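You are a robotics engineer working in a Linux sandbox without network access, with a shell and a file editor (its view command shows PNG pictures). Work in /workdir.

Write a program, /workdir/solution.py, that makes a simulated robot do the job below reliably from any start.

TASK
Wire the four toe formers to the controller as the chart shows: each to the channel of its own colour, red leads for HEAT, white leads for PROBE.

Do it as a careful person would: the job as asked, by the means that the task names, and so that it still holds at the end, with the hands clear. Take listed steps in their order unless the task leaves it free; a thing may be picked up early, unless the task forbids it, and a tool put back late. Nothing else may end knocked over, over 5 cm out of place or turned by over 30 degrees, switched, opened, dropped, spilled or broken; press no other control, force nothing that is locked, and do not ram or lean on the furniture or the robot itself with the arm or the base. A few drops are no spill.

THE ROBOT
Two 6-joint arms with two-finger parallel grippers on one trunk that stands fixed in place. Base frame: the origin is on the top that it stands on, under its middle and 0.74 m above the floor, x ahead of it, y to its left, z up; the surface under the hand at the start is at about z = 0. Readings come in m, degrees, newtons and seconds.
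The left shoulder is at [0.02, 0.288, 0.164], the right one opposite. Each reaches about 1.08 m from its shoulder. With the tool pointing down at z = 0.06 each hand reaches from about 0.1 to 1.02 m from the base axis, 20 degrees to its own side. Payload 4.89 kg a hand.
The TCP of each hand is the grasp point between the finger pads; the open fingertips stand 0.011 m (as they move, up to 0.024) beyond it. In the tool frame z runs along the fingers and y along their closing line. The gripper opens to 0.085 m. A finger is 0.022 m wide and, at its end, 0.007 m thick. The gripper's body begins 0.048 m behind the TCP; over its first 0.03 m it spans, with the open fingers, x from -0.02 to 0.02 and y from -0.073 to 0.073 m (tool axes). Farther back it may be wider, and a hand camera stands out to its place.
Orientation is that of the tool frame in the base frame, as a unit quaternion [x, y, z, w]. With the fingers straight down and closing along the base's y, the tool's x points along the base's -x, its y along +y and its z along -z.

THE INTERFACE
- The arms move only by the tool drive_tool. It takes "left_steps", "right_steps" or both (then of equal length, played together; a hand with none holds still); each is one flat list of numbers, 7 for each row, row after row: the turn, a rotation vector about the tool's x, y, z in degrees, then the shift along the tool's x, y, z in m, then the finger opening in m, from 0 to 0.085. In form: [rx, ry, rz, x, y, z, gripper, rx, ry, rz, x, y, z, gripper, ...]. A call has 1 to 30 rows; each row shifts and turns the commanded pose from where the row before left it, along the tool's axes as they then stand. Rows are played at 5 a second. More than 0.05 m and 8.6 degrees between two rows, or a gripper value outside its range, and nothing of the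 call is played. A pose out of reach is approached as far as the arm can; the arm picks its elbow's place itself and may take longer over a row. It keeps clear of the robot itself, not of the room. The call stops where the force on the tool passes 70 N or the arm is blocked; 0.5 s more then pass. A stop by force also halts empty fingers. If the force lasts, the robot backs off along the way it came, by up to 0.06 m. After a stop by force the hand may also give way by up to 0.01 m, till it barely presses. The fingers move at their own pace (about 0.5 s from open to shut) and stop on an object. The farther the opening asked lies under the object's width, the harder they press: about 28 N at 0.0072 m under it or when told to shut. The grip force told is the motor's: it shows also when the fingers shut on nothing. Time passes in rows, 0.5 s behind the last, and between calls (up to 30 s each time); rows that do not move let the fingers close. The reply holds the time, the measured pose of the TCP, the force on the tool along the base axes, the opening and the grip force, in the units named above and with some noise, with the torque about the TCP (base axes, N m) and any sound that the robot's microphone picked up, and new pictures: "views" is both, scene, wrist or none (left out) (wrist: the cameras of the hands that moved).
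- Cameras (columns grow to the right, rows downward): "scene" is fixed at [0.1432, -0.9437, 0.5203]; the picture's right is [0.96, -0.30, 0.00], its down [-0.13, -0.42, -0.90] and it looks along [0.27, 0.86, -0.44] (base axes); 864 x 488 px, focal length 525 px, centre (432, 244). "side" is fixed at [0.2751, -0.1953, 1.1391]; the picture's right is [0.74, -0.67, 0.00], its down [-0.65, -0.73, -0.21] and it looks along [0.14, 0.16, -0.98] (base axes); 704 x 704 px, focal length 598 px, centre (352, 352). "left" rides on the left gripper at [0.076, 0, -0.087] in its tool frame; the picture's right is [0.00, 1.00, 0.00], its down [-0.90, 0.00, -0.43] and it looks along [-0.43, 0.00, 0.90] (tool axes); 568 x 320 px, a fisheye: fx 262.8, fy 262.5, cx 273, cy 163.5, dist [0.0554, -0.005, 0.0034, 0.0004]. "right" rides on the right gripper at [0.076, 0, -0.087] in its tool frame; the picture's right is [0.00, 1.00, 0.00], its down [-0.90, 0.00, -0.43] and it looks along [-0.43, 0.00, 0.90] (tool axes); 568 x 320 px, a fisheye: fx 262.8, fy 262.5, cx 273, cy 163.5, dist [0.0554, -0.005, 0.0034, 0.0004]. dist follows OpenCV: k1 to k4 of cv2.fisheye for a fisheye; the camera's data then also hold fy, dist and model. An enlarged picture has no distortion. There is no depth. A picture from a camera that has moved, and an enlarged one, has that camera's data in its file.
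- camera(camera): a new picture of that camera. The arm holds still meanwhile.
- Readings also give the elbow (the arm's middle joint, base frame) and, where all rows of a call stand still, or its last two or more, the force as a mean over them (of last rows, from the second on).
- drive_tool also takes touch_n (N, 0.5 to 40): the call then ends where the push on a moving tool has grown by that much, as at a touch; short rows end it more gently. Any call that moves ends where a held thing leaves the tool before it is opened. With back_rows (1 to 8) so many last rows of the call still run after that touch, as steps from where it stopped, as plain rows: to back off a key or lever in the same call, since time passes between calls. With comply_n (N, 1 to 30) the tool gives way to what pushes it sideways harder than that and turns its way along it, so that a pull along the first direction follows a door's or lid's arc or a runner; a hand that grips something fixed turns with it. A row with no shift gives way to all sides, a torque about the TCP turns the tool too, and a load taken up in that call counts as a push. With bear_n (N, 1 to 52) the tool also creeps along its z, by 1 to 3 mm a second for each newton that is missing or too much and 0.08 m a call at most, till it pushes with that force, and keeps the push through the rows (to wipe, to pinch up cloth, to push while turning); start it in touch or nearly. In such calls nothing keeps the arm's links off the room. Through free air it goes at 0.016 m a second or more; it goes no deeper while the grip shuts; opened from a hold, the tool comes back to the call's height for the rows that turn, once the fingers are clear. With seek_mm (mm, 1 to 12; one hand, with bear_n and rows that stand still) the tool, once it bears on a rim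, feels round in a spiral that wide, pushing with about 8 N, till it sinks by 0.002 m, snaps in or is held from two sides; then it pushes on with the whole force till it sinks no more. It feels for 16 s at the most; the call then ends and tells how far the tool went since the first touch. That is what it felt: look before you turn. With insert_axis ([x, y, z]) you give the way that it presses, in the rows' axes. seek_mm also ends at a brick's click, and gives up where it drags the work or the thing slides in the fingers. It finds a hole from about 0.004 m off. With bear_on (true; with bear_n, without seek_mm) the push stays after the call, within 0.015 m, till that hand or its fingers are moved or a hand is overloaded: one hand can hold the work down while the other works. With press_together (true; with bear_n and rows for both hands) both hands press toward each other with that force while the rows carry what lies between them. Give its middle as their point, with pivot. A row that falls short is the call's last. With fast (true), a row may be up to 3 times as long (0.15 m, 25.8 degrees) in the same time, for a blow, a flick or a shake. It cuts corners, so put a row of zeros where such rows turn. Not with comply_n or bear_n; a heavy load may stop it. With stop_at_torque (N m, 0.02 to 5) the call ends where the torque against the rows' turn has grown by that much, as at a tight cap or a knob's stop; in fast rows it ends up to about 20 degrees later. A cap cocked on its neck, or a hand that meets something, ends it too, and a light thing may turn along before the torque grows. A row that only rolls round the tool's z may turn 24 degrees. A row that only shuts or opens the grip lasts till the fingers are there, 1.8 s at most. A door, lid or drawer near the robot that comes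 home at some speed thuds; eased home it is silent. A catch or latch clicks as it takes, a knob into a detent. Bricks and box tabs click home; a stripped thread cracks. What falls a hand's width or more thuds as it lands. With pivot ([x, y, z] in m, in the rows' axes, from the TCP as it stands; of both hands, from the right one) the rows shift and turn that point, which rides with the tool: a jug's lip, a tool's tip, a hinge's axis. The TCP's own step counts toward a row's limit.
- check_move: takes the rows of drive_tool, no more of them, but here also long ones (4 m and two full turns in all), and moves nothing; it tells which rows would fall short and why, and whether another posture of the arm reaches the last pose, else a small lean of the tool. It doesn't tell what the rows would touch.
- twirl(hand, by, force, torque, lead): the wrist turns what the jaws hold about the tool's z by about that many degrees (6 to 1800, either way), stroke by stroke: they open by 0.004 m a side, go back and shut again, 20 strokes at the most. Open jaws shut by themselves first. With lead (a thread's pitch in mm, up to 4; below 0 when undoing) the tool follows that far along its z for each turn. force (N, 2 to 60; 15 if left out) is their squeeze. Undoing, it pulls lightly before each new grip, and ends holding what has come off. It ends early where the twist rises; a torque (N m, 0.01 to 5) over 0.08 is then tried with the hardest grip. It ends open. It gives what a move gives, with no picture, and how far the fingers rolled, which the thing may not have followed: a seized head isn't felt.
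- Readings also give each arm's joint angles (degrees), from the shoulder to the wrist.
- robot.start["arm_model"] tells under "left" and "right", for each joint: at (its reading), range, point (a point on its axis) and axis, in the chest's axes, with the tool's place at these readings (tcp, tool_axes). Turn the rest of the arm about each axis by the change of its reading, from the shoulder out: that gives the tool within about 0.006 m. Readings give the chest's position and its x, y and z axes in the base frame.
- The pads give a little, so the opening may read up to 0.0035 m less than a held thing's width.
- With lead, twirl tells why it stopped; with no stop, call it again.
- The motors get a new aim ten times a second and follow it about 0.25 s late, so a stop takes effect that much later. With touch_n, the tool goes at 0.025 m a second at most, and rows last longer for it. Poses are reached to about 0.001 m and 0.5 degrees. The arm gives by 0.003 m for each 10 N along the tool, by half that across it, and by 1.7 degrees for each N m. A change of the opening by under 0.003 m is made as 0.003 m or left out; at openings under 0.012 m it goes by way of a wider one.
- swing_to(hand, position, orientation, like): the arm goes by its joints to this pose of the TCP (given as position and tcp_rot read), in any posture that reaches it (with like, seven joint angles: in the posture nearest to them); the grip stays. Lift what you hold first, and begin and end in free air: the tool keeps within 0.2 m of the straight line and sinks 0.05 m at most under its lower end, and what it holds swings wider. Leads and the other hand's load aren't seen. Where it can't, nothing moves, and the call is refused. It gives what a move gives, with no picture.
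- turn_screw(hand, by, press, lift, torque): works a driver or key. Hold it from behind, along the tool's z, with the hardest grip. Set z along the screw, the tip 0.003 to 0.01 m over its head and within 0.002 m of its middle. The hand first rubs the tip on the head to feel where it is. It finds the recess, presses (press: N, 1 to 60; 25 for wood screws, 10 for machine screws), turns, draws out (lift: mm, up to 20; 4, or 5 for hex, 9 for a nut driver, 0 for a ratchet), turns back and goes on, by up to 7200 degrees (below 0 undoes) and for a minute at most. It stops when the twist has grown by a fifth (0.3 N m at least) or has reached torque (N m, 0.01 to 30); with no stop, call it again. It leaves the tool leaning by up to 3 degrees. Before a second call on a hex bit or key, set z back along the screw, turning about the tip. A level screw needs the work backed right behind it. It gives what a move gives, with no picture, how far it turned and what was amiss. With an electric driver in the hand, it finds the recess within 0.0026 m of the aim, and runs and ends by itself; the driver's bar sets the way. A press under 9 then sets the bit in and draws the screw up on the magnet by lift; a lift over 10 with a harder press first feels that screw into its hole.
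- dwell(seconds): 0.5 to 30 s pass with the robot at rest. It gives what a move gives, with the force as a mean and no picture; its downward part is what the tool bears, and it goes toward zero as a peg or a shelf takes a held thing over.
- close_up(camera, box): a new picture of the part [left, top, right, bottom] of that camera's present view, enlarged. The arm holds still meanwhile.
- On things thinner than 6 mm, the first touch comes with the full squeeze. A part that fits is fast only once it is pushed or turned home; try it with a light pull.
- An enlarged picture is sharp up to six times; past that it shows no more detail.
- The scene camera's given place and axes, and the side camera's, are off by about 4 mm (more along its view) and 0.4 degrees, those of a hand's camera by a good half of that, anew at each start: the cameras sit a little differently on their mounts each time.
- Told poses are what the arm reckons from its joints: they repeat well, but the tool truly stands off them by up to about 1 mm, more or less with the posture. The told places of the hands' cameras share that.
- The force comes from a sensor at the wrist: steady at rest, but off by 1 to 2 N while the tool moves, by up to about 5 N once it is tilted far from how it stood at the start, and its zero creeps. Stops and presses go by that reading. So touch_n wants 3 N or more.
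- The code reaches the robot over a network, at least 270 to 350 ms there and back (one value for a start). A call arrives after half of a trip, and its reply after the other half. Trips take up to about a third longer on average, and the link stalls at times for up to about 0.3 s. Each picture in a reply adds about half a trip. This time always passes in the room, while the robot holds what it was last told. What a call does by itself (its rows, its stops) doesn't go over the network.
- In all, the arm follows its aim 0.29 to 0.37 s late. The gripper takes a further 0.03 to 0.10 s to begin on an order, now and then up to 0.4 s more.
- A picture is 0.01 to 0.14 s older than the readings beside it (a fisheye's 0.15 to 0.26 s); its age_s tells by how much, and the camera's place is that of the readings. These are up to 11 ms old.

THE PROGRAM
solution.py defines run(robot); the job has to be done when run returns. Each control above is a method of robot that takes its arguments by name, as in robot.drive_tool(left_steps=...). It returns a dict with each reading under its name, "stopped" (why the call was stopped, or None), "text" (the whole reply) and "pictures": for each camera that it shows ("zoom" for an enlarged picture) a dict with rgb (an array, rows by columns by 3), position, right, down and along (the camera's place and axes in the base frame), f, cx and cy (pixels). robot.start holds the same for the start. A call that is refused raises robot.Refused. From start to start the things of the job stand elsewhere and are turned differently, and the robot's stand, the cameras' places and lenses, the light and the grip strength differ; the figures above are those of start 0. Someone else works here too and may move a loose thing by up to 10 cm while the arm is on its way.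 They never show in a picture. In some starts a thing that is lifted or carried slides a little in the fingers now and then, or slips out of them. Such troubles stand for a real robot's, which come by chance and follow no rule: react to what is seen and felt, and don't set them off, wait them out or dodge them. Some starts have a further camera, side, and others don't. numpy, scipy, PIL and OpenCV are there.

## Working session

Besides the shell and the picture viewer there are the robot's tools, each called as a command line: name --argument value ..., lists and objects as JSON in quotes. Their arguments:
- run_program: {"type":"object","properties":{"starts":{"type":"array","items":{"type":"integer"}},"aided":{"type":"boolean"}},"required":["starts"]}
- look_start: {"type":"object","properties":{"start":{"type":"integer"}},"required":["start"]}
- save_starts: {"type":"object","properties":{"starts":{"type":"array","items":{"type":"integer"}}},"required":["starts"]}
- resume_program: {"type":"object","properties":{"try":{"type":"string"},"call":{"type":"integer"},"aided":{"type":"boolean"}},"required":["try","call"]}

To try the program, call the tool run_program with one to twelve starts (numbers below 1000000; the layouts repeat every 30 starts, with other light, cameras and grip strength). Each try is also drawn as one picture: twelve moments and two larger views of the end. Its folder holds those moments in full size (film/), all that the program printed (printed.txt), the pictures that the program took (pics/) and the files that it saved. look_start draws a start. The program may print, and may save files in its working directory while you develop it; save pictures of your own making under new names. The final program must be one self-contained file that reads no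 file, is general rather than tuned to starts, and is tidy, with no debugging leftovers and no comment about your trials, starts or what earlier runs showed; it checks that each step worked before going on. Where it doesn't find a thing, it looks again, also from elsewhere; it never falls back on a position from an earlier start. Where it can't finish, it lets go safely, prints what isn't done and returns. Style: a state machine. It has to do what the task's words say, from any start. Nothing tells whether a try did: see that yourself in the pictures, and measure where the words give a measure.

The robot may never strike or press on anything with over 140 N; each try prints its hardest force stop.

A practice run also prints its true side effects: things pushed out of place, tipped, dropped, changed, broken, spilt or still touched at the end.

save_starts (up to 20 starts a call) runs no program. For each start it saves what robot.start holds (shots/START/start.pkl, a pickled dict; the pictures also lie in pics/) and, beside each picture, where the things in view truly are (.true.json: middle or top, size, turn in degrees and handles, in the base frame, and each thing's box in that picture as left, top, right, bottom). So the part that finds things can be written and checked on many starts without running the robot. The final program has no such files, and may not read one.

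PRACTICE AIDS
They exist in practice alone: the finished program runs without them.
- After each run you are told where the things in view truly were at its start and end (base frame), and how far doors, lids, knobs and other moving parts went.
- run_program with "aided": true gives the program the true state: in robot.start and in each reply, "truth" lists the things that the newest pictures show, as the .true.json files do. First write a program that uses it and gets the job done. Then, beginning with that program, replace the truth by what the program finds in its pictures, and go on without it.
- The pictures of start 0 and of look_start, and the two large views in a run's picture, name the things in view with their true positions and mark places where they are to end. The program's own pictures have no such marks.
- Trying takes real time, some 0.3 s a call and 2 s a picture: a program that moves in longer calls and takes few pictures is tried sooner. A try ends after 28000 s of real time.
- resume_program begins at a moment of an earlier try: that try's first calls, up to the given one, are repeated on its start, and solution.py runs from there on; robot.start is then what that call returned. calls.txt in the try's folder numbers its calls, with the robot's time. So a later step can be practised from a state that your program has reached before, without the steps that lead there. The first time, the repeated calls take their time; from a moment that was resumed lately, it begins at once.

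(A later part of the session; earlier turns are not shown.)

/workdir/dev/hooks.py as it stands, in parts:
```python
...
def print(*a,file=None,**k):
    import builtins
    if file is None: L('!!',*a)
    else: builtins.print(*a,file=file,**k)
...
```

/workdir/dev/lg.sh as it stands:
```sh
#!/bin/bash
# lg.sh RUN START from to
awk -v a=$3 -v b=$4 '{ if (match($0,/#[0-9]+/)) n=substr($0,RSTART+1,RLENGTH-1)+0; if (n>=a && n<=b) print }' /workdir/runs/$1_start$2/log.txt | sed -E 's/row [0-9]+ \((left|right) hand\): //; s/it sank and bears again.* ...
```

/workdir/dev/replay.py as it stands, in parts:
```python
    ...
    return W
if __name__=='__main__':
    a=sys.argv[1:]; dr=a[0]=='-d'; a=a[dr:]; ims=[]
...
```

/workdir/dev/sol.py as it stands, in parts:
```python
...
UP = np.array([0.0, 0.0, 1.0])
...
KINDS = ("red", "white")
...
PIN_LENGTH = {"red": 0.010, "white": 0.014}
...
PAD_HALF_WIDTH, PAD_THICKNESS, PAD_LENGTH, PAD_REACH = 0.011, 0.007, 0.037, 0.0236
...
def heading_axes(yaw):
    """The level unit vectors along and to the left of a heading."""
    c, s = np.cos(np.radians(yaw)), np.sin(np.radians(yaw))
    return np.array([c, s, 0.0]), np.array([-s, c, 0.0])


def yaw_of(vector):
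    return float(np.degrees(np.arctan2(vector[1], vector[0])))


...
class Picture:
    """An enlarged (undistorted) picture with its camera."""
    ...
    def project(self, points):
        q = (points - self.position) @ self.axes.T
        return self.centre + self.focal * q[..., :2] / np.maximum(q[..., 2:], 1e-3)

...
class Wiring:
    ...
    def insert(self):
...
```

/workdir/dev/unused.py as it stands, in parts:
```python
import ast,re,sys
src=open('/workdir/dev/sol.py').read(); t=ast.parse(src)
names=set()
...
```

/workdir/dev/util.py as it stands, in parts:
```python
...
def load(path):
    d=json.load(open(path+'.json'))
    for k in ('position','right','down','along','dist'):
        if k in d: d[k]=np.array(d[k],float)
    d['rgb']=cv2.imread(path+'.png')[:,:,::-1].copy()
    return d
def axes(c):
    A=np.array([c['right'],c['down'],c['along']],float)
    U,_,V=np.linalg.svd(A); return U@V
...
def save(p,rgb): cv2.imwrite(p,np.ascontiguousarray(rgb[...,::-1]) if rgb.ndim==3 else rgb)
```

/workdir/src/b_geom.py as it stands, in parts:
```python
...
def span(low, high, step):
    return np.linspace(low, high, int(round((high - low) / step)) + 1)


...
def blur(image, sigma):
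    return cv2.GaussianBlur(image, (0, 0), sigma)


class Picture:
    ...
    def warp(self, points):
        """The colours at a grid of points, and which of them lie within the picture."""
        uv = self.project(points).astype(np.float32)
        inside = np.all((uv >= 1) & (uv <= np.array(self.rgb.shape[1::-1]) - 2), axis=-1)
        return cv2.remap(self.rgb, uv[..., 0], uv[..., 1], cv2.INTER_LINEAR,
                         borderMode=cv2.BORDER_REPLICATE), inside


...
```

resume_program --try "019_start13" --call 1

```text
start 13: the program ran to its end; ended at 96 s after 249 calls; force stops 0; side effects: none; picture: runs/022_start13/film.png
truly, at the start (base frame, m): red heater lead middle [0.258, 0.242, 0.003]; red heater plug middle [0.345, 0.303, 0.007], turned -68.0 degrees; red heater plug middle [0.363, 0.259, 0.007], turned -68.0 degrees; white probe lead middle [0.251, -0.294, 0.004]; white probe plug middle [0.358, -0.296, 0.007], turned -103.0 degrees; white probe plug middle [0.349, -0.343, 0.007], turned -108.0 degrees; red heater lead middle [0.278, 0.084, 0.004]; red heater plug middle [0.386, 0.088, 0.007], turned -97.0 degrees; red heater plug middle [0.375, 0.045, 0.007], turned -99.0 degrees; white probe lead middle [0.293, -0.141, 0.003]; white probe plug middle [0.398, -0.115, 0.007], turned -89.0 degrees; white probe plug middle [0.399, -0.163, 0.007], turned -89.0 degrees; red heater lead middle [0.374, -0.48, 0.003]; red heater plug middle [0.474, -0.443, 0.007], turned -83.0 degrees; red heater plug middle [0.48, -0.491, 0.007], turned -83.0 degrees; white probe lead middle [0.254, 0.119, 0.004]
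truly, at the end (base frame, m): red heater lead middle [0.258, 0.242, 0.003]; red heater plug middle [0.345, 0.303, 0.007], turned -68.0 degrees; red heater plug middle [0.363, 0.259, 0.007], turned -68.0 degrees; white probe lead middle [0.251, -0.294, 0.004]; white probe plug middle [0.358, -0.296, 0.007], turned -103.0 degrees; white probe plug middle [0.349, -0.343, 0.007], turned -108.0 degrees; red heater lead middle [0.278, 0.084, 0.004]; red heater plug middle [0.386, 0.088, 0.007], turned -97.0 degrees; red heater plug middle [0.375, 0.045, 0.007], turned -99.0 degrees; white probe lead middle [0.293, -0.141, 0.003]; white probe plug middle [0.398, -0.115, 0.007], turned -89.0 degrees; white probe plug middle [0.399, -0.163, 0.007], turned -89.0 degrees; red heater lead middle [0.374, -0.48, 0.003]; red heater plug middle [0.474, -0.443, 0.007], turned -83.0 degrees; red heater plug middle [0.48, -0.491, 0.007], turned -83.0 degrees; white probe lead middle [0.254, 0.119, 0.004]
(0.42, -0.54, 0.4, 0) True [-0.033 -0.336  0.57 ] [-0.119 -0.13  -0.287 -0.108 -0.164 -0.389]
(0.42, -0.62, 0.4, 0) True [ 0.004 -0.347  0.579] [-0.108 -0.141 -0.186 -0.13  -0.141 -0.389]
(0.42, -0.62, 0.22, 0) True [ 0.004 -0.347  0.579] [-0.108 -0.141 -0.186 -0.13  -0.141 -0.389]
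(0.34, -0.62, 0.22, 0) True [-0.022 -0.273  0.554] [-0.051 -0.096 -0.164 -0.074 -0.085 -0.254]
(0.55, -0.66, 0.22, 0) True [ 0.104 -0.448  0.586] [-0.186 -0.186 -0.22  -0.198 -0.209 -0.231]
(0.55, -0.66, 0.55, 0) True [ 0.158 -0.494  0.571] [-0.265 -0.22  -0.231 -0.209 -0.231 -0.254]
(0.36, -0.62, 0.55, 0) True [ 0.021 -0.35   0.582] [-0.119 -0.141 -0.175 -0.152 -0.152 -0.22 ]
(0.66, -0.66, 0.25, 0) True [ 0.184 -0.494  0.564] [-0.265 -0.209 -0.209 -0.198 -0.231 -0.231]
```

```bash
cd /workdir; dev/lg.sh 019 14 326 352 | cut -c1-150; dev/lg.sh 019 13 505 532 | cut -c1-150; python3 dev/sh.py -s 330 -c 4 019:14:b326,c328,z337,b356 019:13:b440,b505,z524,b540
```

```text
   #326 l n2  tip[ 286.1 -132.     3.6] F[-0.9 -0.5  0.5] w14.3 
HOIST #326 t719
   #327 l n20  tip[ 286.8 -132.9  439.1] F[-0.4 -0.8 -1. ] w14.1 
BRING #327 t724
   #328 l n8  tip[366.4 -68.9 438.7] F[-1.3 -1.3 -0.2] w14.1 
   #329 l n24  tip[372.1 132.6  64. ] F[-0.3 -1.  -0.3] w14.1 
INSERT #329 t732
   #330 l n6  tip[430.7 132.6  30.7] F[-0.5 -1.1  0.1] w14.1 
   #332 l n1  tip[436.6 132.3  28.6] F[-0.9 -0.9 -0.2] w14.1 
   #333 l n2 seek_ tip[455.  129.4  29.9] F[-1.8 -0.6 -0.2] w14.1 it sank and bears again, or is held from two sides [0.0144, -0.0021, 0.0023] snap
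   #334 l n2  tip[455.  129.4  29.8] F[-0.8 -0.6 -0.4] w18.7 
   #335 l n3  tip[454.6 129.8  60.1] F[-0.6 -0.8 -0.5] w18.7 
SURVEY #335 t746
   #336 l n6  tip[454.5 129.7 210.8] F[-0.9 -1.  -0.2] w18.7 
   #337 l n7  tip[372.4  71.9 395.6] F[-0.1 -0.8 -0.4] w85.1 
CHOOSE #339 t751
  -> yellow HEAT 2nd (49,163) -20 0.84 curl -136 mate (213,5) d1.0
INSPECT #339 t751
   #340 l n7  tip[379.  -55.4 227.3] F[-0.6 -0.3  0.5] w26.0 
  grasp [306.6 -29.4] -25 along -4 0.026 12.0 z4.5   1.00
TAKE #342 t755
   #343 l n7  tip[302.  -27.4  24.2] F[-1.  -0.8  0.3] w26.0 
   #344 l n7 touch tip[302.4 -27.6   4.6] F[-0.3 -0.8  0.4] w26.0 
   #345 l n2  tip[302.4 -27.6   4.7] F[-0.6 -0.8  0.5] w14.1 
CARRY #345 t762
   #346 l n8  tip[361.3  29.   64.8] F[-0.6 -0.9 -0.1] w14.1 
INSERT #346 t765
   #347 l n6  tip[432.8  28.1  33. ] F[-0.8 -0.8  0.4] w14.1 
   #349 l n1  tip[437.   28.3  31. ] F[-0.8 -0.6 -0.2] w14.1 
   #350 l n2 seek_ tip[449.6  27.8  39.2] F[-3.1 -1.3  0.9] w14.1 it sank and bears again, or is held from two sides [0.0054, 0.0003, 0.0089]
   #351 l n2  tip[437.5  27.9  38.6] F[-0.2 -0.6 -0.7] w14.1 
   #352 l n2  tip[438.4  27.9  27.8] F[-0.5 -0.6 -0.2] w14.1 
   #505 r n9  tip[ 368.3 -328.4  395.3] F[-1.6  1.6  0.3] w85.3 
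CHOOSE #507 t1027
  -> blue PROBE 1st (525,-69) -37 0.94 curl 58 mate (539,204) d0.5
INSPECT #507 t1027
   #508 r n11  tip[ 594.5 -558.3  227. ] F[-1.3  0.6  0.5] w25.9 
  grasp [ 531.6 -600.3] 38 along -4 0.022 12.0 z4.5 entry [-4. 18.] 0.99
TAKE #510 t1033
   #511 r n6  tip[ 517.7 -588.2   41.3] F[-0.7  1.5  1. ] w0.0 
   #512 r n9 touch tip[ 528.9 -602.2   18. ] F[-0.8  1.8  1.4] w0.0 
   #513 r n2  tip[ 528.9 -602.1   18.1] F[-0.8  1.7  1.6] w21.9 
   #514 r n6 touch tip[ 529.4 -602.4   18. ] F[-0.8  1.7  1.8] w21.9 the force on the tool changed by as much as was asked
   #515 r n3  tip[ 529.2 -602.7   18.9] F[-0.5  1.8  0.8] w21.9 
!! A white plug could not be taken.
   #516 r n2  tip[ 529.2 -602.7   18.9] F[-0.6  1.4  1.5] w21.9 
   #517 r n2  tip[ 529.4 -602.5   49.1] F[-0.2  1.   1. ] w21.9 
   #518 r n27 touch tip[ 528.7 -603.1  208.6] F[-0.2  1.2  0.5] w21.9 
SURVEY #518 t1053
   #519 r n11  tip[ 366.4 -330.4  395.8] F[-1.3  0.8  0.6] w85.3 
CHOOSE #521 t1056
  -> blue PROBE 1st (535,-74) -38 0.96 curl 64 mate (539,205) d0.5
INSPECT #521 t1056
   #522 r n11  tip[ 598.6 -569.7  226.9] F[-1.6  0.9  1. ] w26.5 
  grasp [ 537.4 -610.3] 38 along -4 0.026 12.0 z4.5   1.00
TAKE #524 t1062
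   #525 r n7  tip[ 533.1 -613.4   22.3] F[-0.4  1.2  0.6] w26.5 
   #526 r n7 touch tip[ 533.8 -613.8    3.3] F[-1.   1.3  1.3] w26.5 
   #527 r n2  tip[ 533.8 -613.8    3.3] F[-1.1  1.2  1.3] w14.0 
HOIST #527 t1069
   #528 r n24  tip[ 310.9 -619.3  438. ] F[0.3 1.6 0.4] w14.0 
BRING #528 t1075
   #529 r n21  tip[ 361.4 -190.4  440.5] F[-0.4  1.3  0.6] w14.0 
   #530 r n24  tip[ 365.6 -389.    64.1] F[-0.2  1.3  0.7] w14.0 
INSERT #530 t1086
   #531 r n6  tip[ 421.2 -388.8   30.4] F[-0.5  1.   1.2] w14.0 
```

View /workdir/v/a.png

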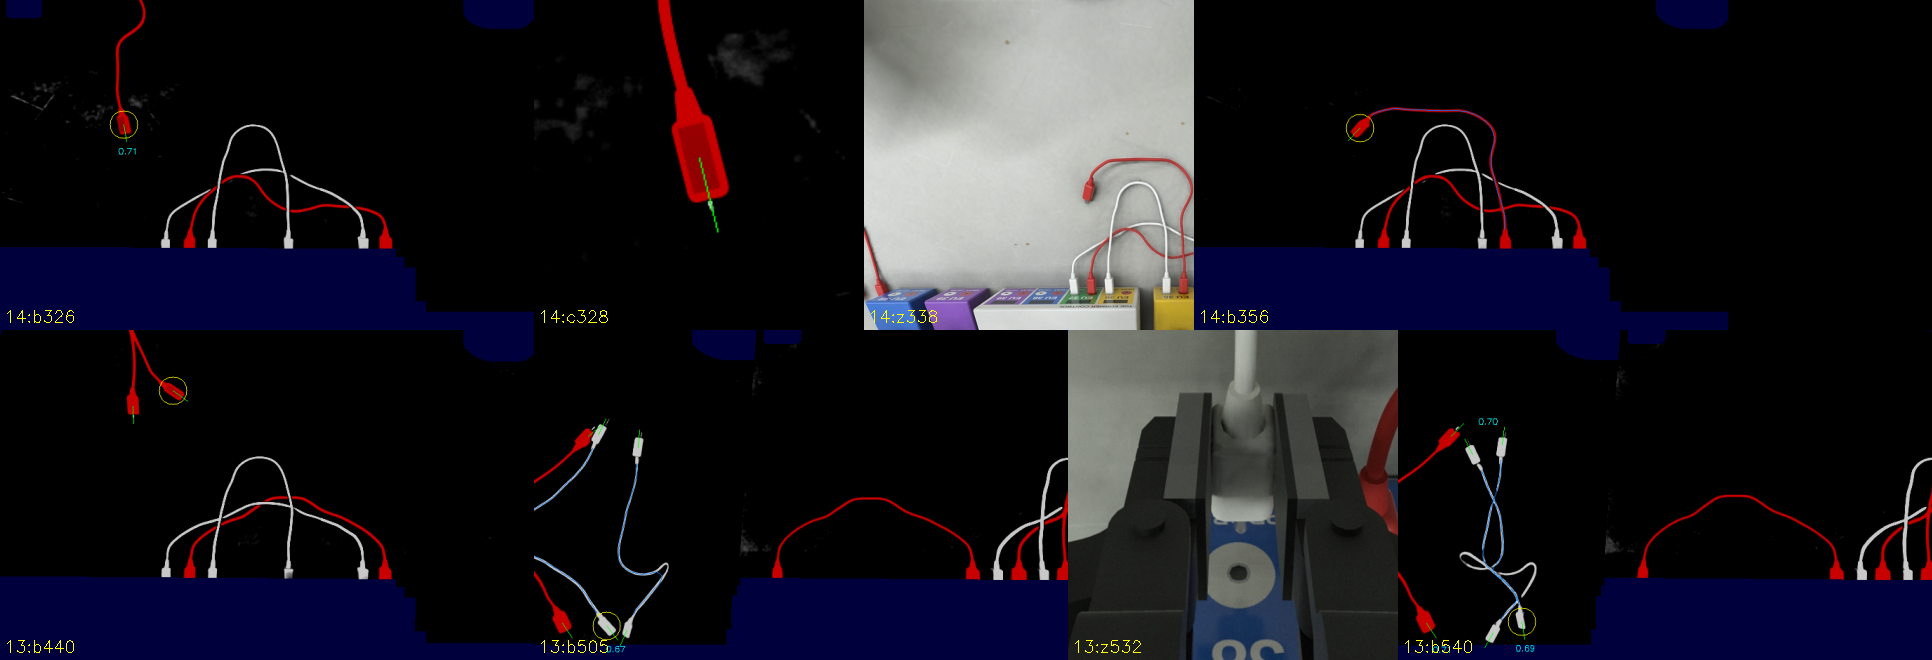

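```bash
cd /workdir; grep -E '^(INSERT|INSPECT|PUT_DOWN)|grasp|snap' runs/019_start14/log.txt | awk '/#339/{on=1} on' | cut -c1-90 | head -40; python3 dev/sh.py -s 320 -c 6 019:14:z331,z341,z348,z371,z378,z401,z408,z445,z452,z489,z496 019:13:z523
```

```text
INSPECT #339 t751
  grasp [306.6 -29.4] -25 along -4 0.026 12.0 z4.5   1.00
INSERT #346 t765
!! A red plug did not snap into its socket of yellow HEAT.
PUT_DOWN #360 t824
INSPECT #369 t840
  grasp [297.4 -72.9] -48 along -4 0.026 12.0 z4.5   1.00
INSERT #376 t855
!! A red plug did not snap into its socket of yellow HEAT.
PUT_DOWN #390 t929
INSPECT #399 t945
  grasp [317.  -40.6] -32 along -4 0.026 12.0 z4.5   1.00
INSERT #406 t959
!! A red plug did not snap into its socket of yellow HEAT.
PUT_DOWN #420 t1037
INSPECT #429 t1053
  grasp [294.7 -79.9] -51 along -4 0.026 12.0 z8.0 entry [-4. 18.] 1.00
INSPECT #443 t1082
  grasp [267.8 -80.5] -52 along -4 0.026 12.0 z4.5   1.00
INSERT #450 t1097
!! A red plug did not snap into its socket of yellow HEAT.
PUT_DOWN #464 t1158
INSPECT #473 t1174
  grasp [299.9 -31.2] -38 along -4 0.026 12.0 z8.0 entry [ -4. -18.] 1.00
INSPECT #487 t1203
  grasp [326.7 -22.3] -102 along -4 0.026 12.0 z4.5   1.00
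INSERT #494 t1221
!! A red plug did not snap into its socket of yellow HEAT.
PUT_DOWN #508 t1289
INSPECT #524 t1315
  grasp [ 473.  -483.8] -3 along -4 0.026 12.0 z4.5   0.96
INSERT #533 t1344
   #537 r n2 seek_ tip[ 453.4 -360.1   31.2] F[-1.7  0.6 -0.2] w14.1 it sank and bears aga
INSPECT #543 t1363
  grasp [ 265.9 -191.6] 87 along -4 0.026 12.0 z4.5   0.99
INSERT #550 t1380
   #554 r n2 seek_ tip[454.6 -96.2  30.7] F[-1.5 -0.4 -0.2] w14.1 it sank and bears again,
INSPECT #560 t1399
  grasp [ 537.3 -590. ] 38 along -4 0.026 12.0 z4.5   1.00
INSERT #569 t1429
```

View /workdir/v/a.png

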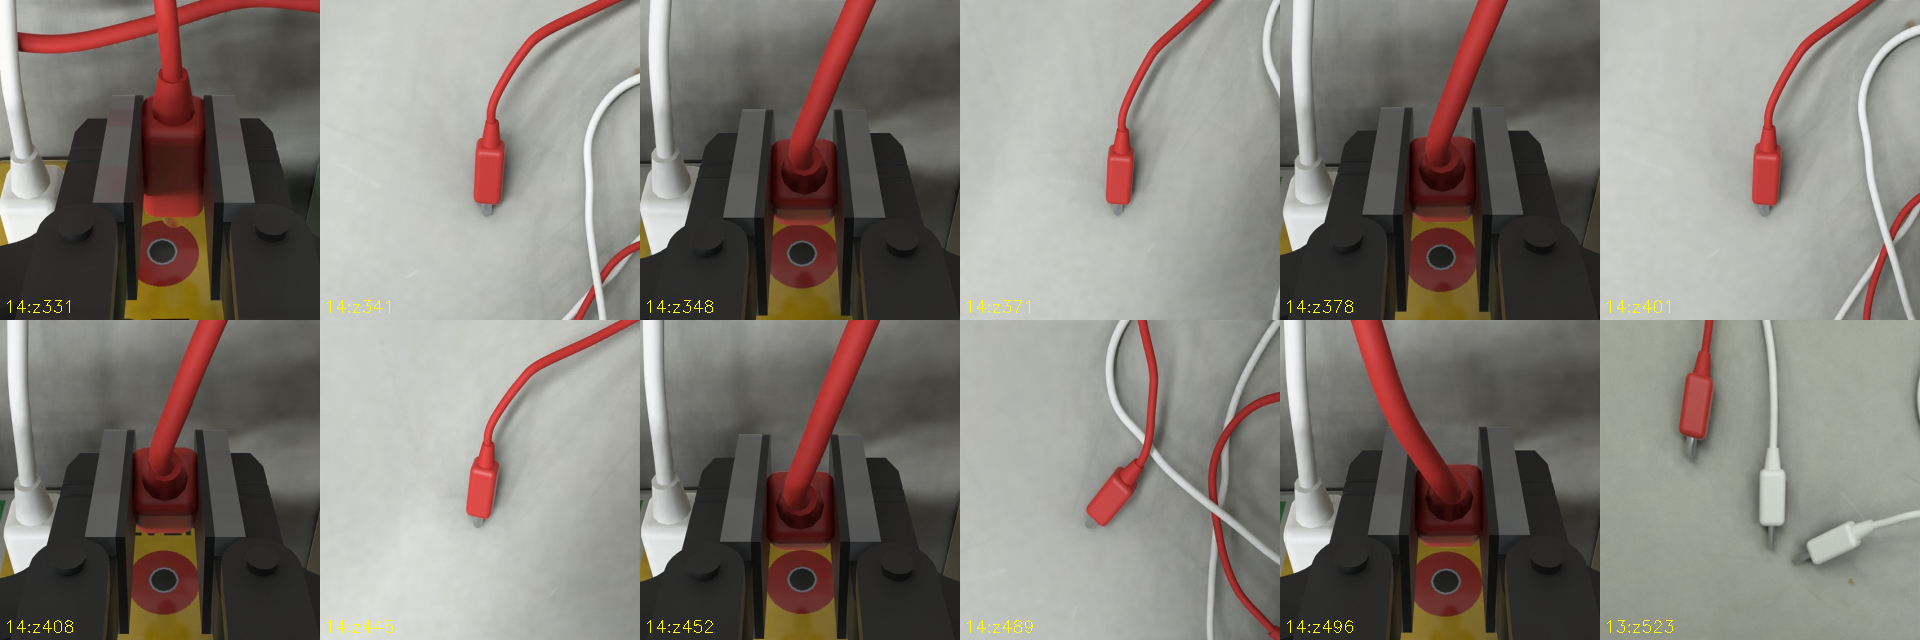

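```bash
cd /workdir; dev/lg.sh 019 14 349 360 | cut -c1-150; dev/lg.sh 019 14 379 390 | cut -c1-150;  dev/lg.sh 019 13 531 548 | cut -c1-150
```

```text
   #349 l n1  tip[437.   28.3  31. ] F[-0.8 -0.6 -0.2] w14.1 
   #350 l n2 seek_ tip[449.6  27.8  39.2] F[-3.1 -1.3  0.9] w14.1 it sank and bears again, or is held from two sides [0.0054, 0.0003, 0.0089]
   #351 l n2  tip[437.5  27.9  38.6] F[-0.2 -0.6 -0.7] w14.1 
   #352 l n2  tip[438.4  27.9  27.8] F[-0.5 -0.6 -0.2] w14.1 
   #353 l n2 seek_ tip[453.7  27.6  34.3] F[-2.7  0.1  0.4] w14.1 it sank and bears again, or is held from two sides [0.0092, -0.0007, 0.0082]
   #354 l n2  tip[438.   27.8  34.4] F[-0.4 -0.5 -0.7] w14.1 
   #355 l n2  tip[438.6  28.1  26.1] F[-0.6 -0.8 -0.4] w14.1 
   #356 l n2 seek_ tip[455.   27.7  31. ] F[-2.1 -0.4 -0.4] w14.1 it sank and bears again, or is held from two sides [0.0053, 0.0001, 0.0066]
   #357 l n2  tip[438.3  27.7  31.1] F[-0.6 -0.8 -0.1] w14.1 
   #358 l n1  tip[439.3  28.4  26.1] F[-1.1 -1.  -0.3] w14.1 
   #359 l n2 seek_ tip[460.3  27.7  29.1] F[-3.4 -0.7 -0.5] w14.1 it sank and bears again, or is held from two sides [0.0108, -0.0009, 0.0054]
   #360 l n3  tip[438.7  27.9  29.1] F[-0.2 -0.8 -0.3] w14.1 
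!! A red plug did not snap into its socket of yellow HEAT.
PUT_DOWN #360 t824
   #379 l n1  tip[437.9  27.5  31.6] F[-1.5 -1.2 -0.6] w14.1 
   #380 l n2 seek_ tip[450.2  26.5  36.4] F[-9.1  7.8 11.9] w14.1  [0.0033, -0.0022, 0.005]
   #381 l n2  tip[439.7  24.3  31.2] F[-0.3 -0.8 -0.4] w14.1 
   #382 l n2  tip[438.4  28.   29. ] F[-0.4 -1.  -0.8] w14.1 
   #383 l n2 seek_ tip[451.   27.2  34.5] F[-9.8 10.4  4. ] w14.1  [0.0033, -0.0006, 0.0064]
   #384 l n2  tip[441.4  24.6  34. ] F[-0.7 -0.6 -0.5] w14.1 
   #385 l n2  tip[441.5  24.4  25. ] F[-1.3 -1.3 -0.4] w14.1 
   #386 l n2 seek_ tip[457.9  27.7  30.7] F[-3.2 -0.7 -0.8] w14.1 it sank and bears again, or is held from two sides [0.0116, 0.0027, 0.007]
   #387 l n2  tip[439.5  27.9  30.2] F[-0.2 -1.2 -0.9] w14.1 
   #388 l n2  tip[439.   28.   25.6] F[-1.2 -1.5 -0.3] w14.1 
   #389 l n2 seek_ tip[460.4  27.7  28.8] F[-2.4 -2.1 -1.4] w14.1 it sank and bears again, or is held from two sides [0.0059, -0.0004, 0.0044]
   #390 l n3  tip[439.3  28.2  29.2] F[-0.7 -1.1 -1.1] w14.1 
!! A red plug did not snap into its socket of yellow HEAT.
PUT_DOWN #390 t929
   #531 r n6  tip[ 421.2 -388.8   30.4] F[-0.5  1.   1.2] w14.0 
   #533 r n1  tip[ 428.2 -390.4   28.6] F[0.  1.8 0.9] w14.0 
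   #534 r n2 seek_ tip[ 448.9 -389.4   29.4] F[-1.   1.4 -0.3] w14.0 it sank and bears again, or is held from two sides [0.0156, 0.0016, 0.0017]
   #535 r n3  tip[ 428.3 -389.5   29.5] F[-0.5  1.3  0.8] w14.0 
   #536 r n2  tip[ 428.2 -389.9   28.3] F[0.4 1.1 1.4] w14.0 
   #537 r n2 seek_ tip[ 453.4 -389.5   25.7] F[-1.4  1.8  1.5] w14.0 it sank and bears again, or is held from two sides [0.0168, 0.0, -0.0018]
   #538 r n3  tip[ 428.6 -389.4   24.7] F[-0.4  1.5  0.7] w14.0 
   #539 r n1  tip[ 427.9 -389.3   31.1] F[-0.1  1.3  0.4] w14.0 
   #540 r n2 seek_ tip[ 455.5 -389.7   24.3] F[-1.9  0.8  1.1] w14.0 it sank and bears again, or is held from two sides [0.015, 0.0002, -0.0056]
   #541 r n3  tip[ 428.  -389.3   23.6] F[-0.8  1.6  0.4] w14.0 
   #542 r n1  tip[ 428.5 -389.5   32.1] F[-0.3  1.4  0.6] w14.0 
   #543 r n2 seek_ tip[ 448.3 -383.2   33.3] F[-8.5 -2.4 -2. ] w14.0  [0.0001, 0.0065, 0.001]
   #544 r n3  tip[ 431.1 -382.5   35.3] F[0.3 1.3 0.8] w14.0 
!! A white plug did not snap into its socket of blue PROBE.
HOIST #544 t1154
   #545 r n21  tip[ 362.7 -373.6  441.6] F[-0.6  1.4  0.7] w14.0 
LAY_ASIDE #545 t1159
   #546 r n12  tip[ 354.  -541.4  441.2] F[-0.5  1.6  1. ] w14.0 
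   #547 r n23  tip[ 527.8 -529.3   68. ] F[-0.6  1.6  0.7] w14.0 
   #548 r n1  tip[ 527.7 -529.1   37.9] F[-0.5  1.2  0.7] w14.0 
```

```bash
cd /workdir; cat dev/util.py | head -45; ls runs/019_start14/pics | head -8; cat runs/019_start14/pics/$(ls runs/019_start14/pics | grep zoom.json | sed -n 20p) | tr -d ' \n' | cut -c1-700; du -sh runs; df -h . | tail -1
```

```text
import numpy as np, cv2, json, pickle
def load(path):
    d=json.load(open(path+'.json'))
    for k in ('position','right','down','along','dist'):
        if k in d: d[k]=np.array(d[k],float)
    d['rgb']=cv2.imread(path+'.png')[:,:,::-1].copy()
    return d
def axes(c):
    A=np.array([c['right'],c['down'],c['along']],float)
    U,_,V=np.linalg.svd(A); return U@V
def project(c,P):
    q=(np.asarray(P,float)-c['position'])@axes(c).T
    if c.get('model')=='fisheye':
        r=np.hypot(q[...,0],q[...,1]); th=np.arctan2(r,q[...,2]); k=c['dist']; t2=th*th
        s=th*(1+t2*(k[0]+t2*(k[1]+t2*(k[2]+t2*k[3]))))/np.maximum(r,1e-9)
    else: s=1/q[...,2]
    return np.stack([c['cx']+c['f']*q[...,0]*s,c['cy']+c.get('fy',c['f'])*q[...,1]*s],-1)
def ray(c,uv):
    uv=np.asarray(uv,float)
    x=(uv[...,0]-c['cx'])/c['f']; y=(uv[...,1]-c['cy'])/c.get('fy',c['f'])
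    if c.get('model')=='fisheye':
        rd=np.hypot(x,y); th=rd.copy(); k=c['dist']
        for _ in range(12):
            t2=th*th; th=rd/(1+t2*(k[0]+t2*(k[1]+t2*(k[2]+t2*k[3]))))
        s=np.sin(th)/np.maximum(rd,1e-9); d=np.stack([x*s,y*s,np.cos(th)],-1)
    else:
        d=np.stack([x,y,np.ones_like(x)],-1); d/=np.linalg.norm(d,axis=-1,keepdims=True)
    return d@axes(c)
def onz(c,uv,z):
    d=ray(c,uv); t=(z-c['position'][2])/d[...,2]; return c['position']+d*t[...,None]
def onx(c,uv,x):
    d=ray(c,uv); t=(x-c['position'][0])/d[...,0]; return c['position']+d*t[...,None]
def tri(obs):
    A=np.zeros((3,3));b=np.zeros(3)
    for c,uv in obs:
        d=ray(c,uv); M=np.eye(3)-np.outer(d,d); A+=M; b+=M@c['position']
    return np.linalg.solve(A,b)
def warp(c,P):
    uv=project(c,P).astype(np.float32)
    return cv2.remap(c['rgb'],uv[...,0],uv[...,1],cv2.INTER_CUBIC)
def save(p,rgb): cv2.imwrite(p,np.ascontiguousarray(rgb[...,::-1]) if rgb.ndim==3 else rgb)
000_left.json
000_left.png
000_right.json
000_right.png
000_scene.json
000_scene.png
000_side.json
000_side.png
{"position":[0.2973,0.0714,0.5053],"right":[0.0038,1.0,0.003],"down":[0.9015,-0.0047,0.4327],"along":[0.4327,0.001,-0.9015],"f":481.4,"cx":82.8,"cy":549.7,"age_s":0.242}
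2.7G	runs
/dev/vda        252G  4.2G   78G   6% /
```

```bash
cd /workdir; cat > dev/inhand.py <<'E'
"""dataset of in-hand pictures -> dev/inhand.pkl"""
import sys,os,re,glob,pickle; sys.path.insert(0,'/workdir/dev'); os.chdir('/workdir')
import numpy as np, util
from scipy.spatial.transform import Rotation
out=[]
for d in sorted(sum([glob.glob(f'runs/{r}_start*') for r in sys.argv[1:]],[])):
    sts=sorted(glob.glob(d+'/state_*'))
    if not sts or not os.path.exists(d+'/log.txt'): continue
    class U(pickle.Unpickler):
        def find_class(s,m,n):
            try: return super().find_class(m,n)
            except Exception: return type(n,(),{})
    D=U(open(sts[0],'rb')).load()
    calls=[int(re.match(r'\s*(\d+)',l).group(1)) for l in open(d+'/calls.txt') if 'close_up' in l]
    zs=sorted(glob.glob(d+'/pics/*_zoom.png'),key=lambda f:int(os.path.basename(f).split('_')[0])); Z=dict(zip(calls[len(calls)-len(zs):],zs))
    lines=open(d+'/log.txt').read().split('\n')
    vec=lambda l:np.array([float(x) for x in re.search(r'tip\[(.*?)\]',l).group(1).split()])/1000
    for i,l in enumerate(lines):
        if l.startswith('  ->'): kind='red' if ('HEAT' in l or ' red' in l) else 'white'; what=l[5:25]
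        if l.startswith('  grasp'):
            m=re.match(r'\s*grasp \[(.*?)\] (\S+) along (\S+) (\S+) (\S+) z(\S+)',l); g=dict(along=float(m.group(3))/1000,tilt=float(m.group(5)))
        if l.startswith('TAKE'):
            j=i+1
            while lines[j].startswith('   #'): j+=1
            if j>i+1 and 'tip' in lines[j-1]: gz=vec(lines[j-1])[2]
        if l.startswith('INSERT'):
            j=i+1; seg=[]
            while lines[j].startswith(('   #','!!')): seg.append(lines[j]); j+=1
            pushes=[k for k,s in enumerate(seg) if 'seek' in s]
            if not pushes: continue
            n=int(re.search(r'#(\d+)',seg[pushes[0]]).group(1)); c=max(x for x in Z if x<n)
            if n-c>3: continue
            side=1 if re.search(r'#\d+ l ',seg[pushes[0]]) else -1; A=D['arms'][side]
            cam=util.load(Z[c][:-4]); ax=util.axes(cam); R=Rotation.from_matrix(ax.T@np.linalg.inv(A['eye_axes'].T))
            out.append(dict(name=d[5:].replace('_start',':')+':z%d'%c,file=Z[c][:-4],kind=kind,what=what,R=R,tcp=cam['position']-R.apply(A['eye']),err=A['eye_error'],along=g['along'],tilt=g['tilt'],gz=gz,
               snaps=['snap' in seg[k] for k in pushes],ready=vec(seg[pushes[0]-1]),end=vec(seg[pushes[0]])))
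pickle.dump(out,open('dev/inhand.pkl','wb')); print(len(out),sum(not o['snaps'][0] for o in out))
for o in out:
    if not o['snaps'][0]: print(o['name'],o['what'],o['snaps'],round((o['end']-o['ready'])[2]*1e3,1))
E
python3 dev/inhand.py 014 015 016 017 018 019
```

```text
478 33
014:10:z403 purple PROBE 2nd [ 3 [False, False, True] 1.3
014:12:z446 blue HEAT 2nd [ 351. [False, False, False] 2.3
014:15:z254 blue HEAT 2nd [ 305. [False, False, False, False] 1.5
014:15:z281 blue HEAT 2nd [ 345. [False, True] -4.3
014:16:z38 yellow HEAT 2nd [357 [False, True] 0.0
014:16:z227 blue HEAT 2nd [ 375. [False, True] 1.0
014:16:z284 blue PROBE 2nd [ 339 [False, True] 0.9
014:4:z356 blue HEAT 2nd [371.9 [False, False, False, False] 3.9
014:4:z467 blue PROBE 1st [392. [False, False, False, False] 2.3
014:7:z215 green PROBE 2nd [334 [False, False, False, False] 0.2
014:8:z151 blue HEAT 1st [ 414. [False, True] 0.7
017:11:z387 blue HEAT 2nd (120,7 [False, True] 2.3
017:11:z510 blue HEAT 2nd (61,12 [False, True] 2.3
017:11:z545 blue PROBE 2nd (181, [False, True] -0.2
017:13:z227 green PROBE 2nd (-14 [False, False, False, False] -9.7
017:13:z271 green PROBE 2nd (-10 [False, False, False, False] 5.7
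017:14:z652 blue HEAT 2nd (117,1 [False, True] 0.2
017:15:z319 purple HEAT 2nd (224 [False, True] 1.7
017:4:z53 green HEAT 1st (187, [False, True] -0.6
017:7:z188 green PROBE 2nd (128 [False, False, False, False] 4.6
019:13:z532 blue PROBE 1st (535, [False, False, False, False] 0.8
019:14:z348 yellow HEAT 2nd (49, [False, False, False, False] 8.2
019:14:z378 yellow HEAT 2nd (6,1 [False, False, False, False] 4.8
019:14:z408 yellow HEAT 2nd (39, [False, False, False, False] 8.6
019:14:z452 yellow HEAT 2nd (-4, [False, False, False, False] 5.5
019:14:z496 yellow HEAT 2nd (59, [False, False, False, False] 7.1
019:4:z154 green HEAT 1st (-144 [False, False, True] 1.3
019:4:z308 blue PROBE 1st (449, [False, True] 0.9
019:4:z347 purple PROBE 1st (49 [False, True] 0.7
019:7:z238 yellow HEAT 1st (-57 [False, True] 5.0
019:8:z191 yellow PROBE 1st (-1 [False, True] 1.6
019:8:z411 blue HEAT 1st (370,6 [False, True] -1.1
019:8:z464 blue PROBE 1st (573, [False, True] 1.3
```

```bash
cd /workdir; cat > dev/t_hand.py <<'E'
import sys,os,pickle; sys.path.insert(0,'/workdir/dev'); os.chdir('/workdir')
exec(open('dev/sol.py').read())
import util
DS=pickle.load(open('dev/inhand.pkl','rb')); BY={o['name']:o for o in DS}
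def setup(o):
    pic=Picture(util.load(o['file']),o['R'].apply(o['err']))
    tip=o['tcp']+o['R'].apply([0,0,PAD_REACH]); yaw=yaw_of(o['R'].apply([0,1,0]))-90
    centre=tip-o['along']*heading_axes(yaw)[0]+(0.007-o['gz'])*UP
    return pic,centre,yaw
def overlay(o,poses,size=400):
    pic,c,yaw=setup(o); im=np.clip(pic.rgb-4,0,255).astype(np.uint8).copy()
    for (dx,dz,pitch),col in zip(poses,[(0,255,0),(0,255,255)]):
        R=Rotation.from_euler('ZY',[yaw,-pitch],degrees=True); c2=c+dx*heading_axes(yaw)[0]+dz*UP
        P=lambda x,y,z:tuple(int(v) for v in pic.project(c2+R.apply(np.array([x,y,z])/1000)).round())
        for a,b in [((14,-7,7),(14,7,7)),((-14,-7,7),(-14,7,7)),((-14,-7,-7),(-14,7,-7)),((-24,-3,0),(-24,3,0)),((14+PIN_LENGTH[o['kind']]*1000,-1,0),(14+PIN_LENGTH[o['kind']]*1000,1,0))]+[((14,s,7),(-14,s,7)) for s in(7,-7)]+[((-14,s,-7),(-14,s,7)) for s in(7,-7)]:
            cv2.line(im,P(*a),P(*b),col,1,cv2.LINE_AA)
    m=pic.project(c); h=int(0.032*pic.focal/0.11); x0,y0=int(m[0]-0.6*h),int(m[1]-1.15*h)
    im=np.pad(im,((300,300),(300,300),(0,0)))[y0+300:y0+300+2*h,x0+300:x0+300+int(1.2*h)]
    im=cv2.resize(im,(int(size*0.6),size)); cv2.putText(im,o['name'],(2,size-6),0,0.5,(255,255,0),1); return im
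def sheet(ims,cols=8):
    ims=ims+[ims[0]*0]*(-len(ims)%cols); util.save('v/a.png',np.vstack([np.hstack(ims[i:i+cols]) for i in range(0,len(ims),cols)]))
if __name__=='__main__':
    rng=np.random.default_rng(0); good=[o for o in DS if o['snaps'][0]]
    sel=[good[i] for i in rng.choice(len(good),10,replace=False)]+[BY[n] for n in('019:13:z532','019:14:z348','017:13:z227','017:7:z188','014:7:z215','014:4:z356')]
    print(setup(sel[0])[0].rgb.shape,setup(sel[0])[0].focal)
    sheet([overlay(o,[(0,0,0)]) for o in sel])
E
python3 dev/t_hand.py
```

```text
(568, 568, 3) 1043.1
```

View /workdir/v/a.png

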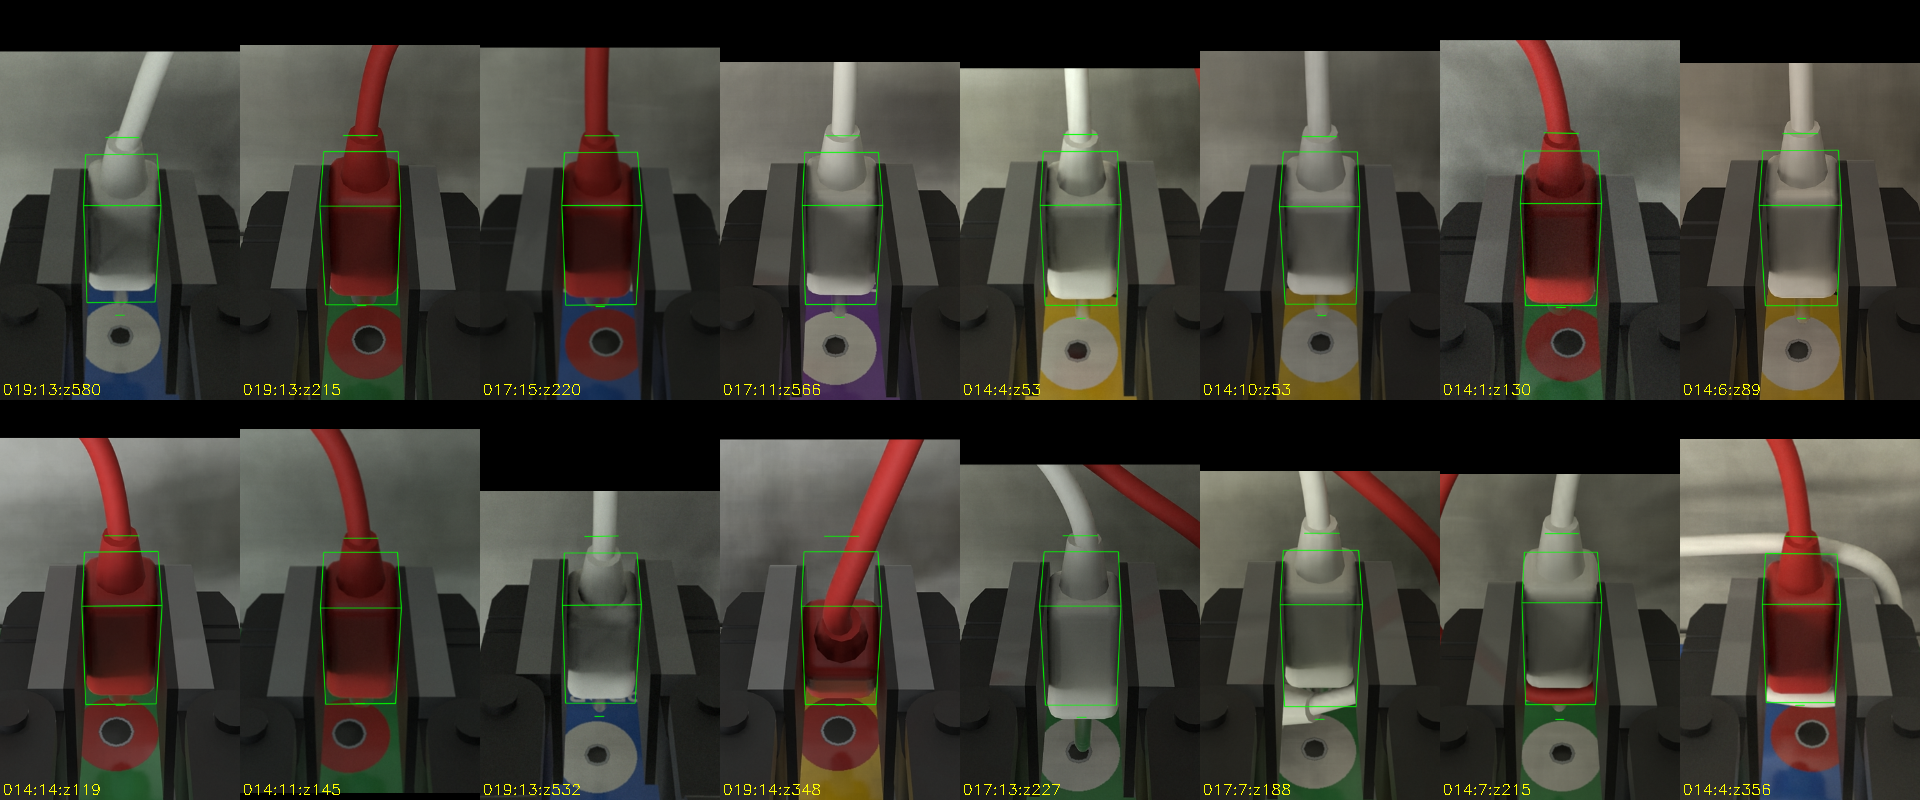

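```bash
cd /workdir; cat > dev/t_hand2.py <<'E'
exec(open('/workdir/dev/t_hand.py').read().split("if __name__")[0])
# mean gradient picture in the model's frame, per kind
ims=[]
for kind in KINDS:
    acc=0;acc2=0;n=0
    for o in [o for o in DS if o['snaps'][0] and o['kind']==kind and o['along']==-0.004 and o['tilt']==12][::2]:
        pic,c,yaw=setup(o); a,l=heading_axes(yaw)
        view=(c-pic.position); view/=np.linalg.norm(view); u=np.cross(view,l); u/=np.linalg.norm(u); u*=np.sign(u[2])
        g=c+span(-0.026,0.022,0.00006)[:,None,None]*u+span(-0.010,0.010,0.00006)[None,:,None]*l
        rgb=np.log(pic.warp(g)[0]); rgb=blur(rgb,2.0)
        G=np.sqrt((np.gradient(rgb,axis=0)**2+np.gradient(rgb,axis=1)**2).mean(-1))
        acc=acc+np.minimum(G,0.015);acc2=acc2+np.exp(rgb);n+=1
    print(kind,n,view,np.linalg.norm(c-pic.position))
    ims+=[np.dstack([acc/n/0.015*255]*3).astype(np.uint8),np.clip(acc2/n*1.4,0,255).astype(np.uint8)]
im=np.hstack(ims).copy()
for v in range(-25,22,5): cv2.putText(im,str(v),(0,int((v+26)/0.06)+4),0,0.4,(255,255,0))
util.save('v/a.png',im)
E
python3 dev/t_hand2.py
```

```text
red 105 [ 0.74416903  0.0010701  -0.6679905 ] 0.13470930864970482
white 107 [ 0.7434134  -0.00109908 -0.6688313 ] 0.13512032593830073
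```

View /workdir/v/a.png

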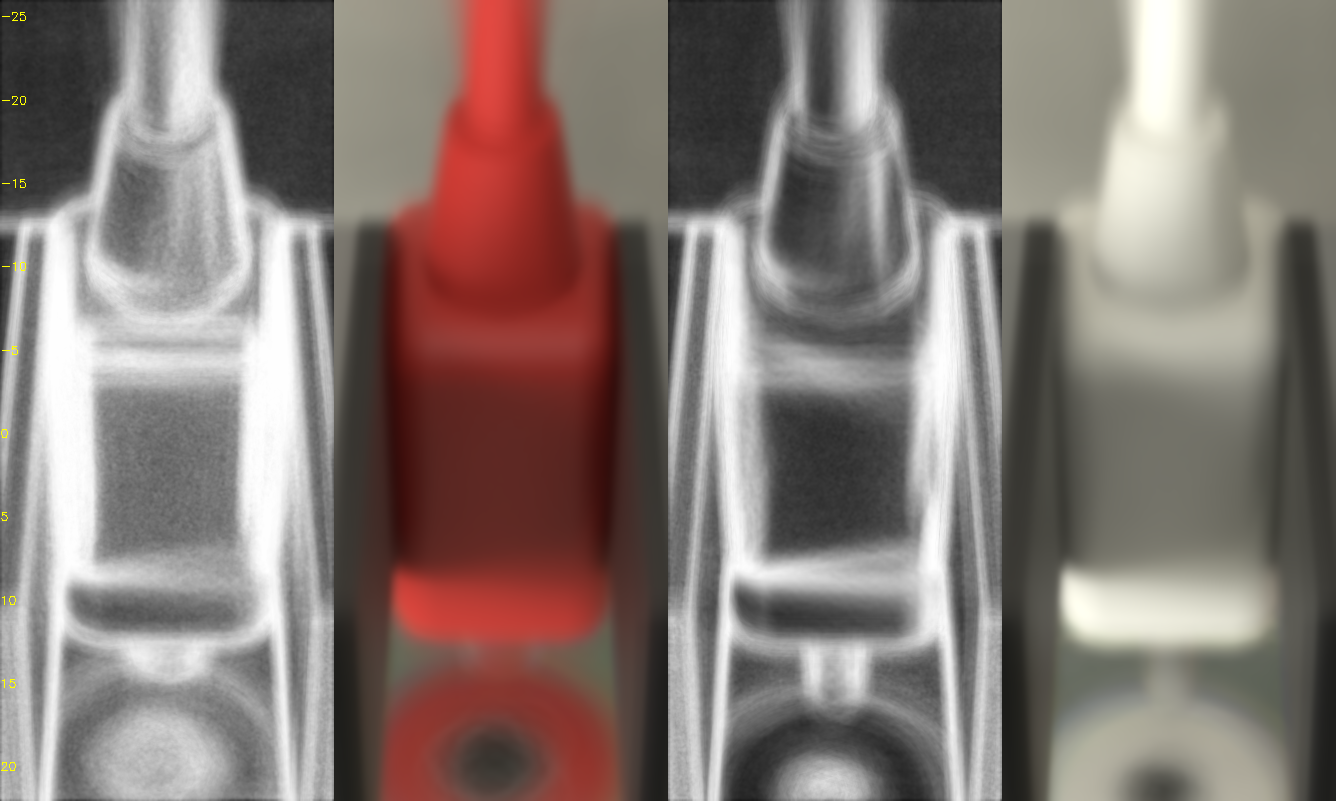

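```bash
cd /workdir; cat > dev/t_hand3.py <<'E'
exec(open('/workdir/dev/t_hand.py').read().split("if __name__")[0])
def plug_edges():
    arc=np.radians(span(20,160,20)); E=[]
    for y in span(-4,4,1): E.append(((13.2,y,6.35),(0.5,0,0.5),1.0))
    for y in span(-4,4,1): E.append(((-13.0,y,6.6),(0.8,0,0.8),W2))
    for a in arc: E.append(((-14,4.6*np.cos(a),4.6*np.sin(a)),(0,0.5*np.cos(a),0.5*np.sin(a)),1.0))
    for s in (1,-1):
        for x in span(-24,-18,1.5): E.append(((x,s*(4.5+0.15*(x+14)),0),(0,0.4,0),1.0))
        for y,x,z in ((4.4,-13.2,-6.3),(5.2,-13.1,-6.2),(6.0,-12.8,-5.9)): E.append(((x,s*y,z),(0.4,0,0.4),1.5))
    return [np.array(v) for v in zip(*E)]
W2=1.0
def lift(kind,pitch):
    s,c=np.abs(np.sin(np.radians(pitch))),np.cos(np.radians(pitch))
    return np.maximum(0.0115*s+0.0045*(c-1),(0.014+PIN_LENGTH[kind])*s*(pitch<0)-0.005)
def fit(o,cap=0.25,sig=1.5,prior=0.03):
    pic,c,yaw=setup(o); P,S,Wt=plug_edges(); P=P/1000;S=S/1000; a,_=heading_axes(yaw)
    light=blur(np.log(pic.rgb),sig); pitches=span(-44,16,2); shifts=span(-0.005,0.005,0.00025); sc=[]
    for p in pitches:
        R=Rotation.from_euler('ZY',[yaw,-p],degrees=True); base=c+lift(o['kind'],p)*UP+shifts[:,None,None]*a
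        uv=[pic.project(base+R.apply(P+k*S)).astype(np.float32) for k in(1,-1)]
        u,v=[cv2.remap(light,q[...,0],q[...,1],cv2.INTER_LINEAR,borderMode=cv2.BORDER_REPLICATE) for q in uv]
        sc.append((np.minimum(np.abs(u-v).max(-1)/cap,1)*Wt).sum(1)/Wt.sum()-prior*(shifts/0.003)**2)
    sc=np.array(sc); i,j=np.unravel_index(sc.argmax(),sc.shape)
    return pitches[i],shifts[j],sc.max(),sc[np.abs(pitches)<3].max()
if __name__=='__main__':
    res=np.array([fit(o) for o in DS]); ok=np.array([o['snaps'][0] for o in DS]); red=np.array([o['kind']=='red' for o in DS])
    for k in (red,~red): print(np.percentile(res[ok&k,0],[0,2,10,50,90,98,100]),np.percentile(res[ok&k,1]*1e3,[0,2,10,50,90,98,100]),np.percentile(res[ok&k,2],[0,2,10,50]).round(2))
    for o,r in zip(DS,res):
        if not o['snaps'][0] or abs(r[0])>7: print(o['name'],o['kind'],''.join('.S'[s] for s in o['snaps']),'%d %.1f %.2f %.2f'%(r[0],r[1]*1e3,r[2],r[3]))
    pickle.dump(res,open('v/res.pkl','wb'))
E
python3 dev/t_hand3.py | column -c 200
```

```text
bash: column: command not found
Exception ignored on flushing sys.stdout:
BrokenPipeError: [Errno 32] Broken pipe
```

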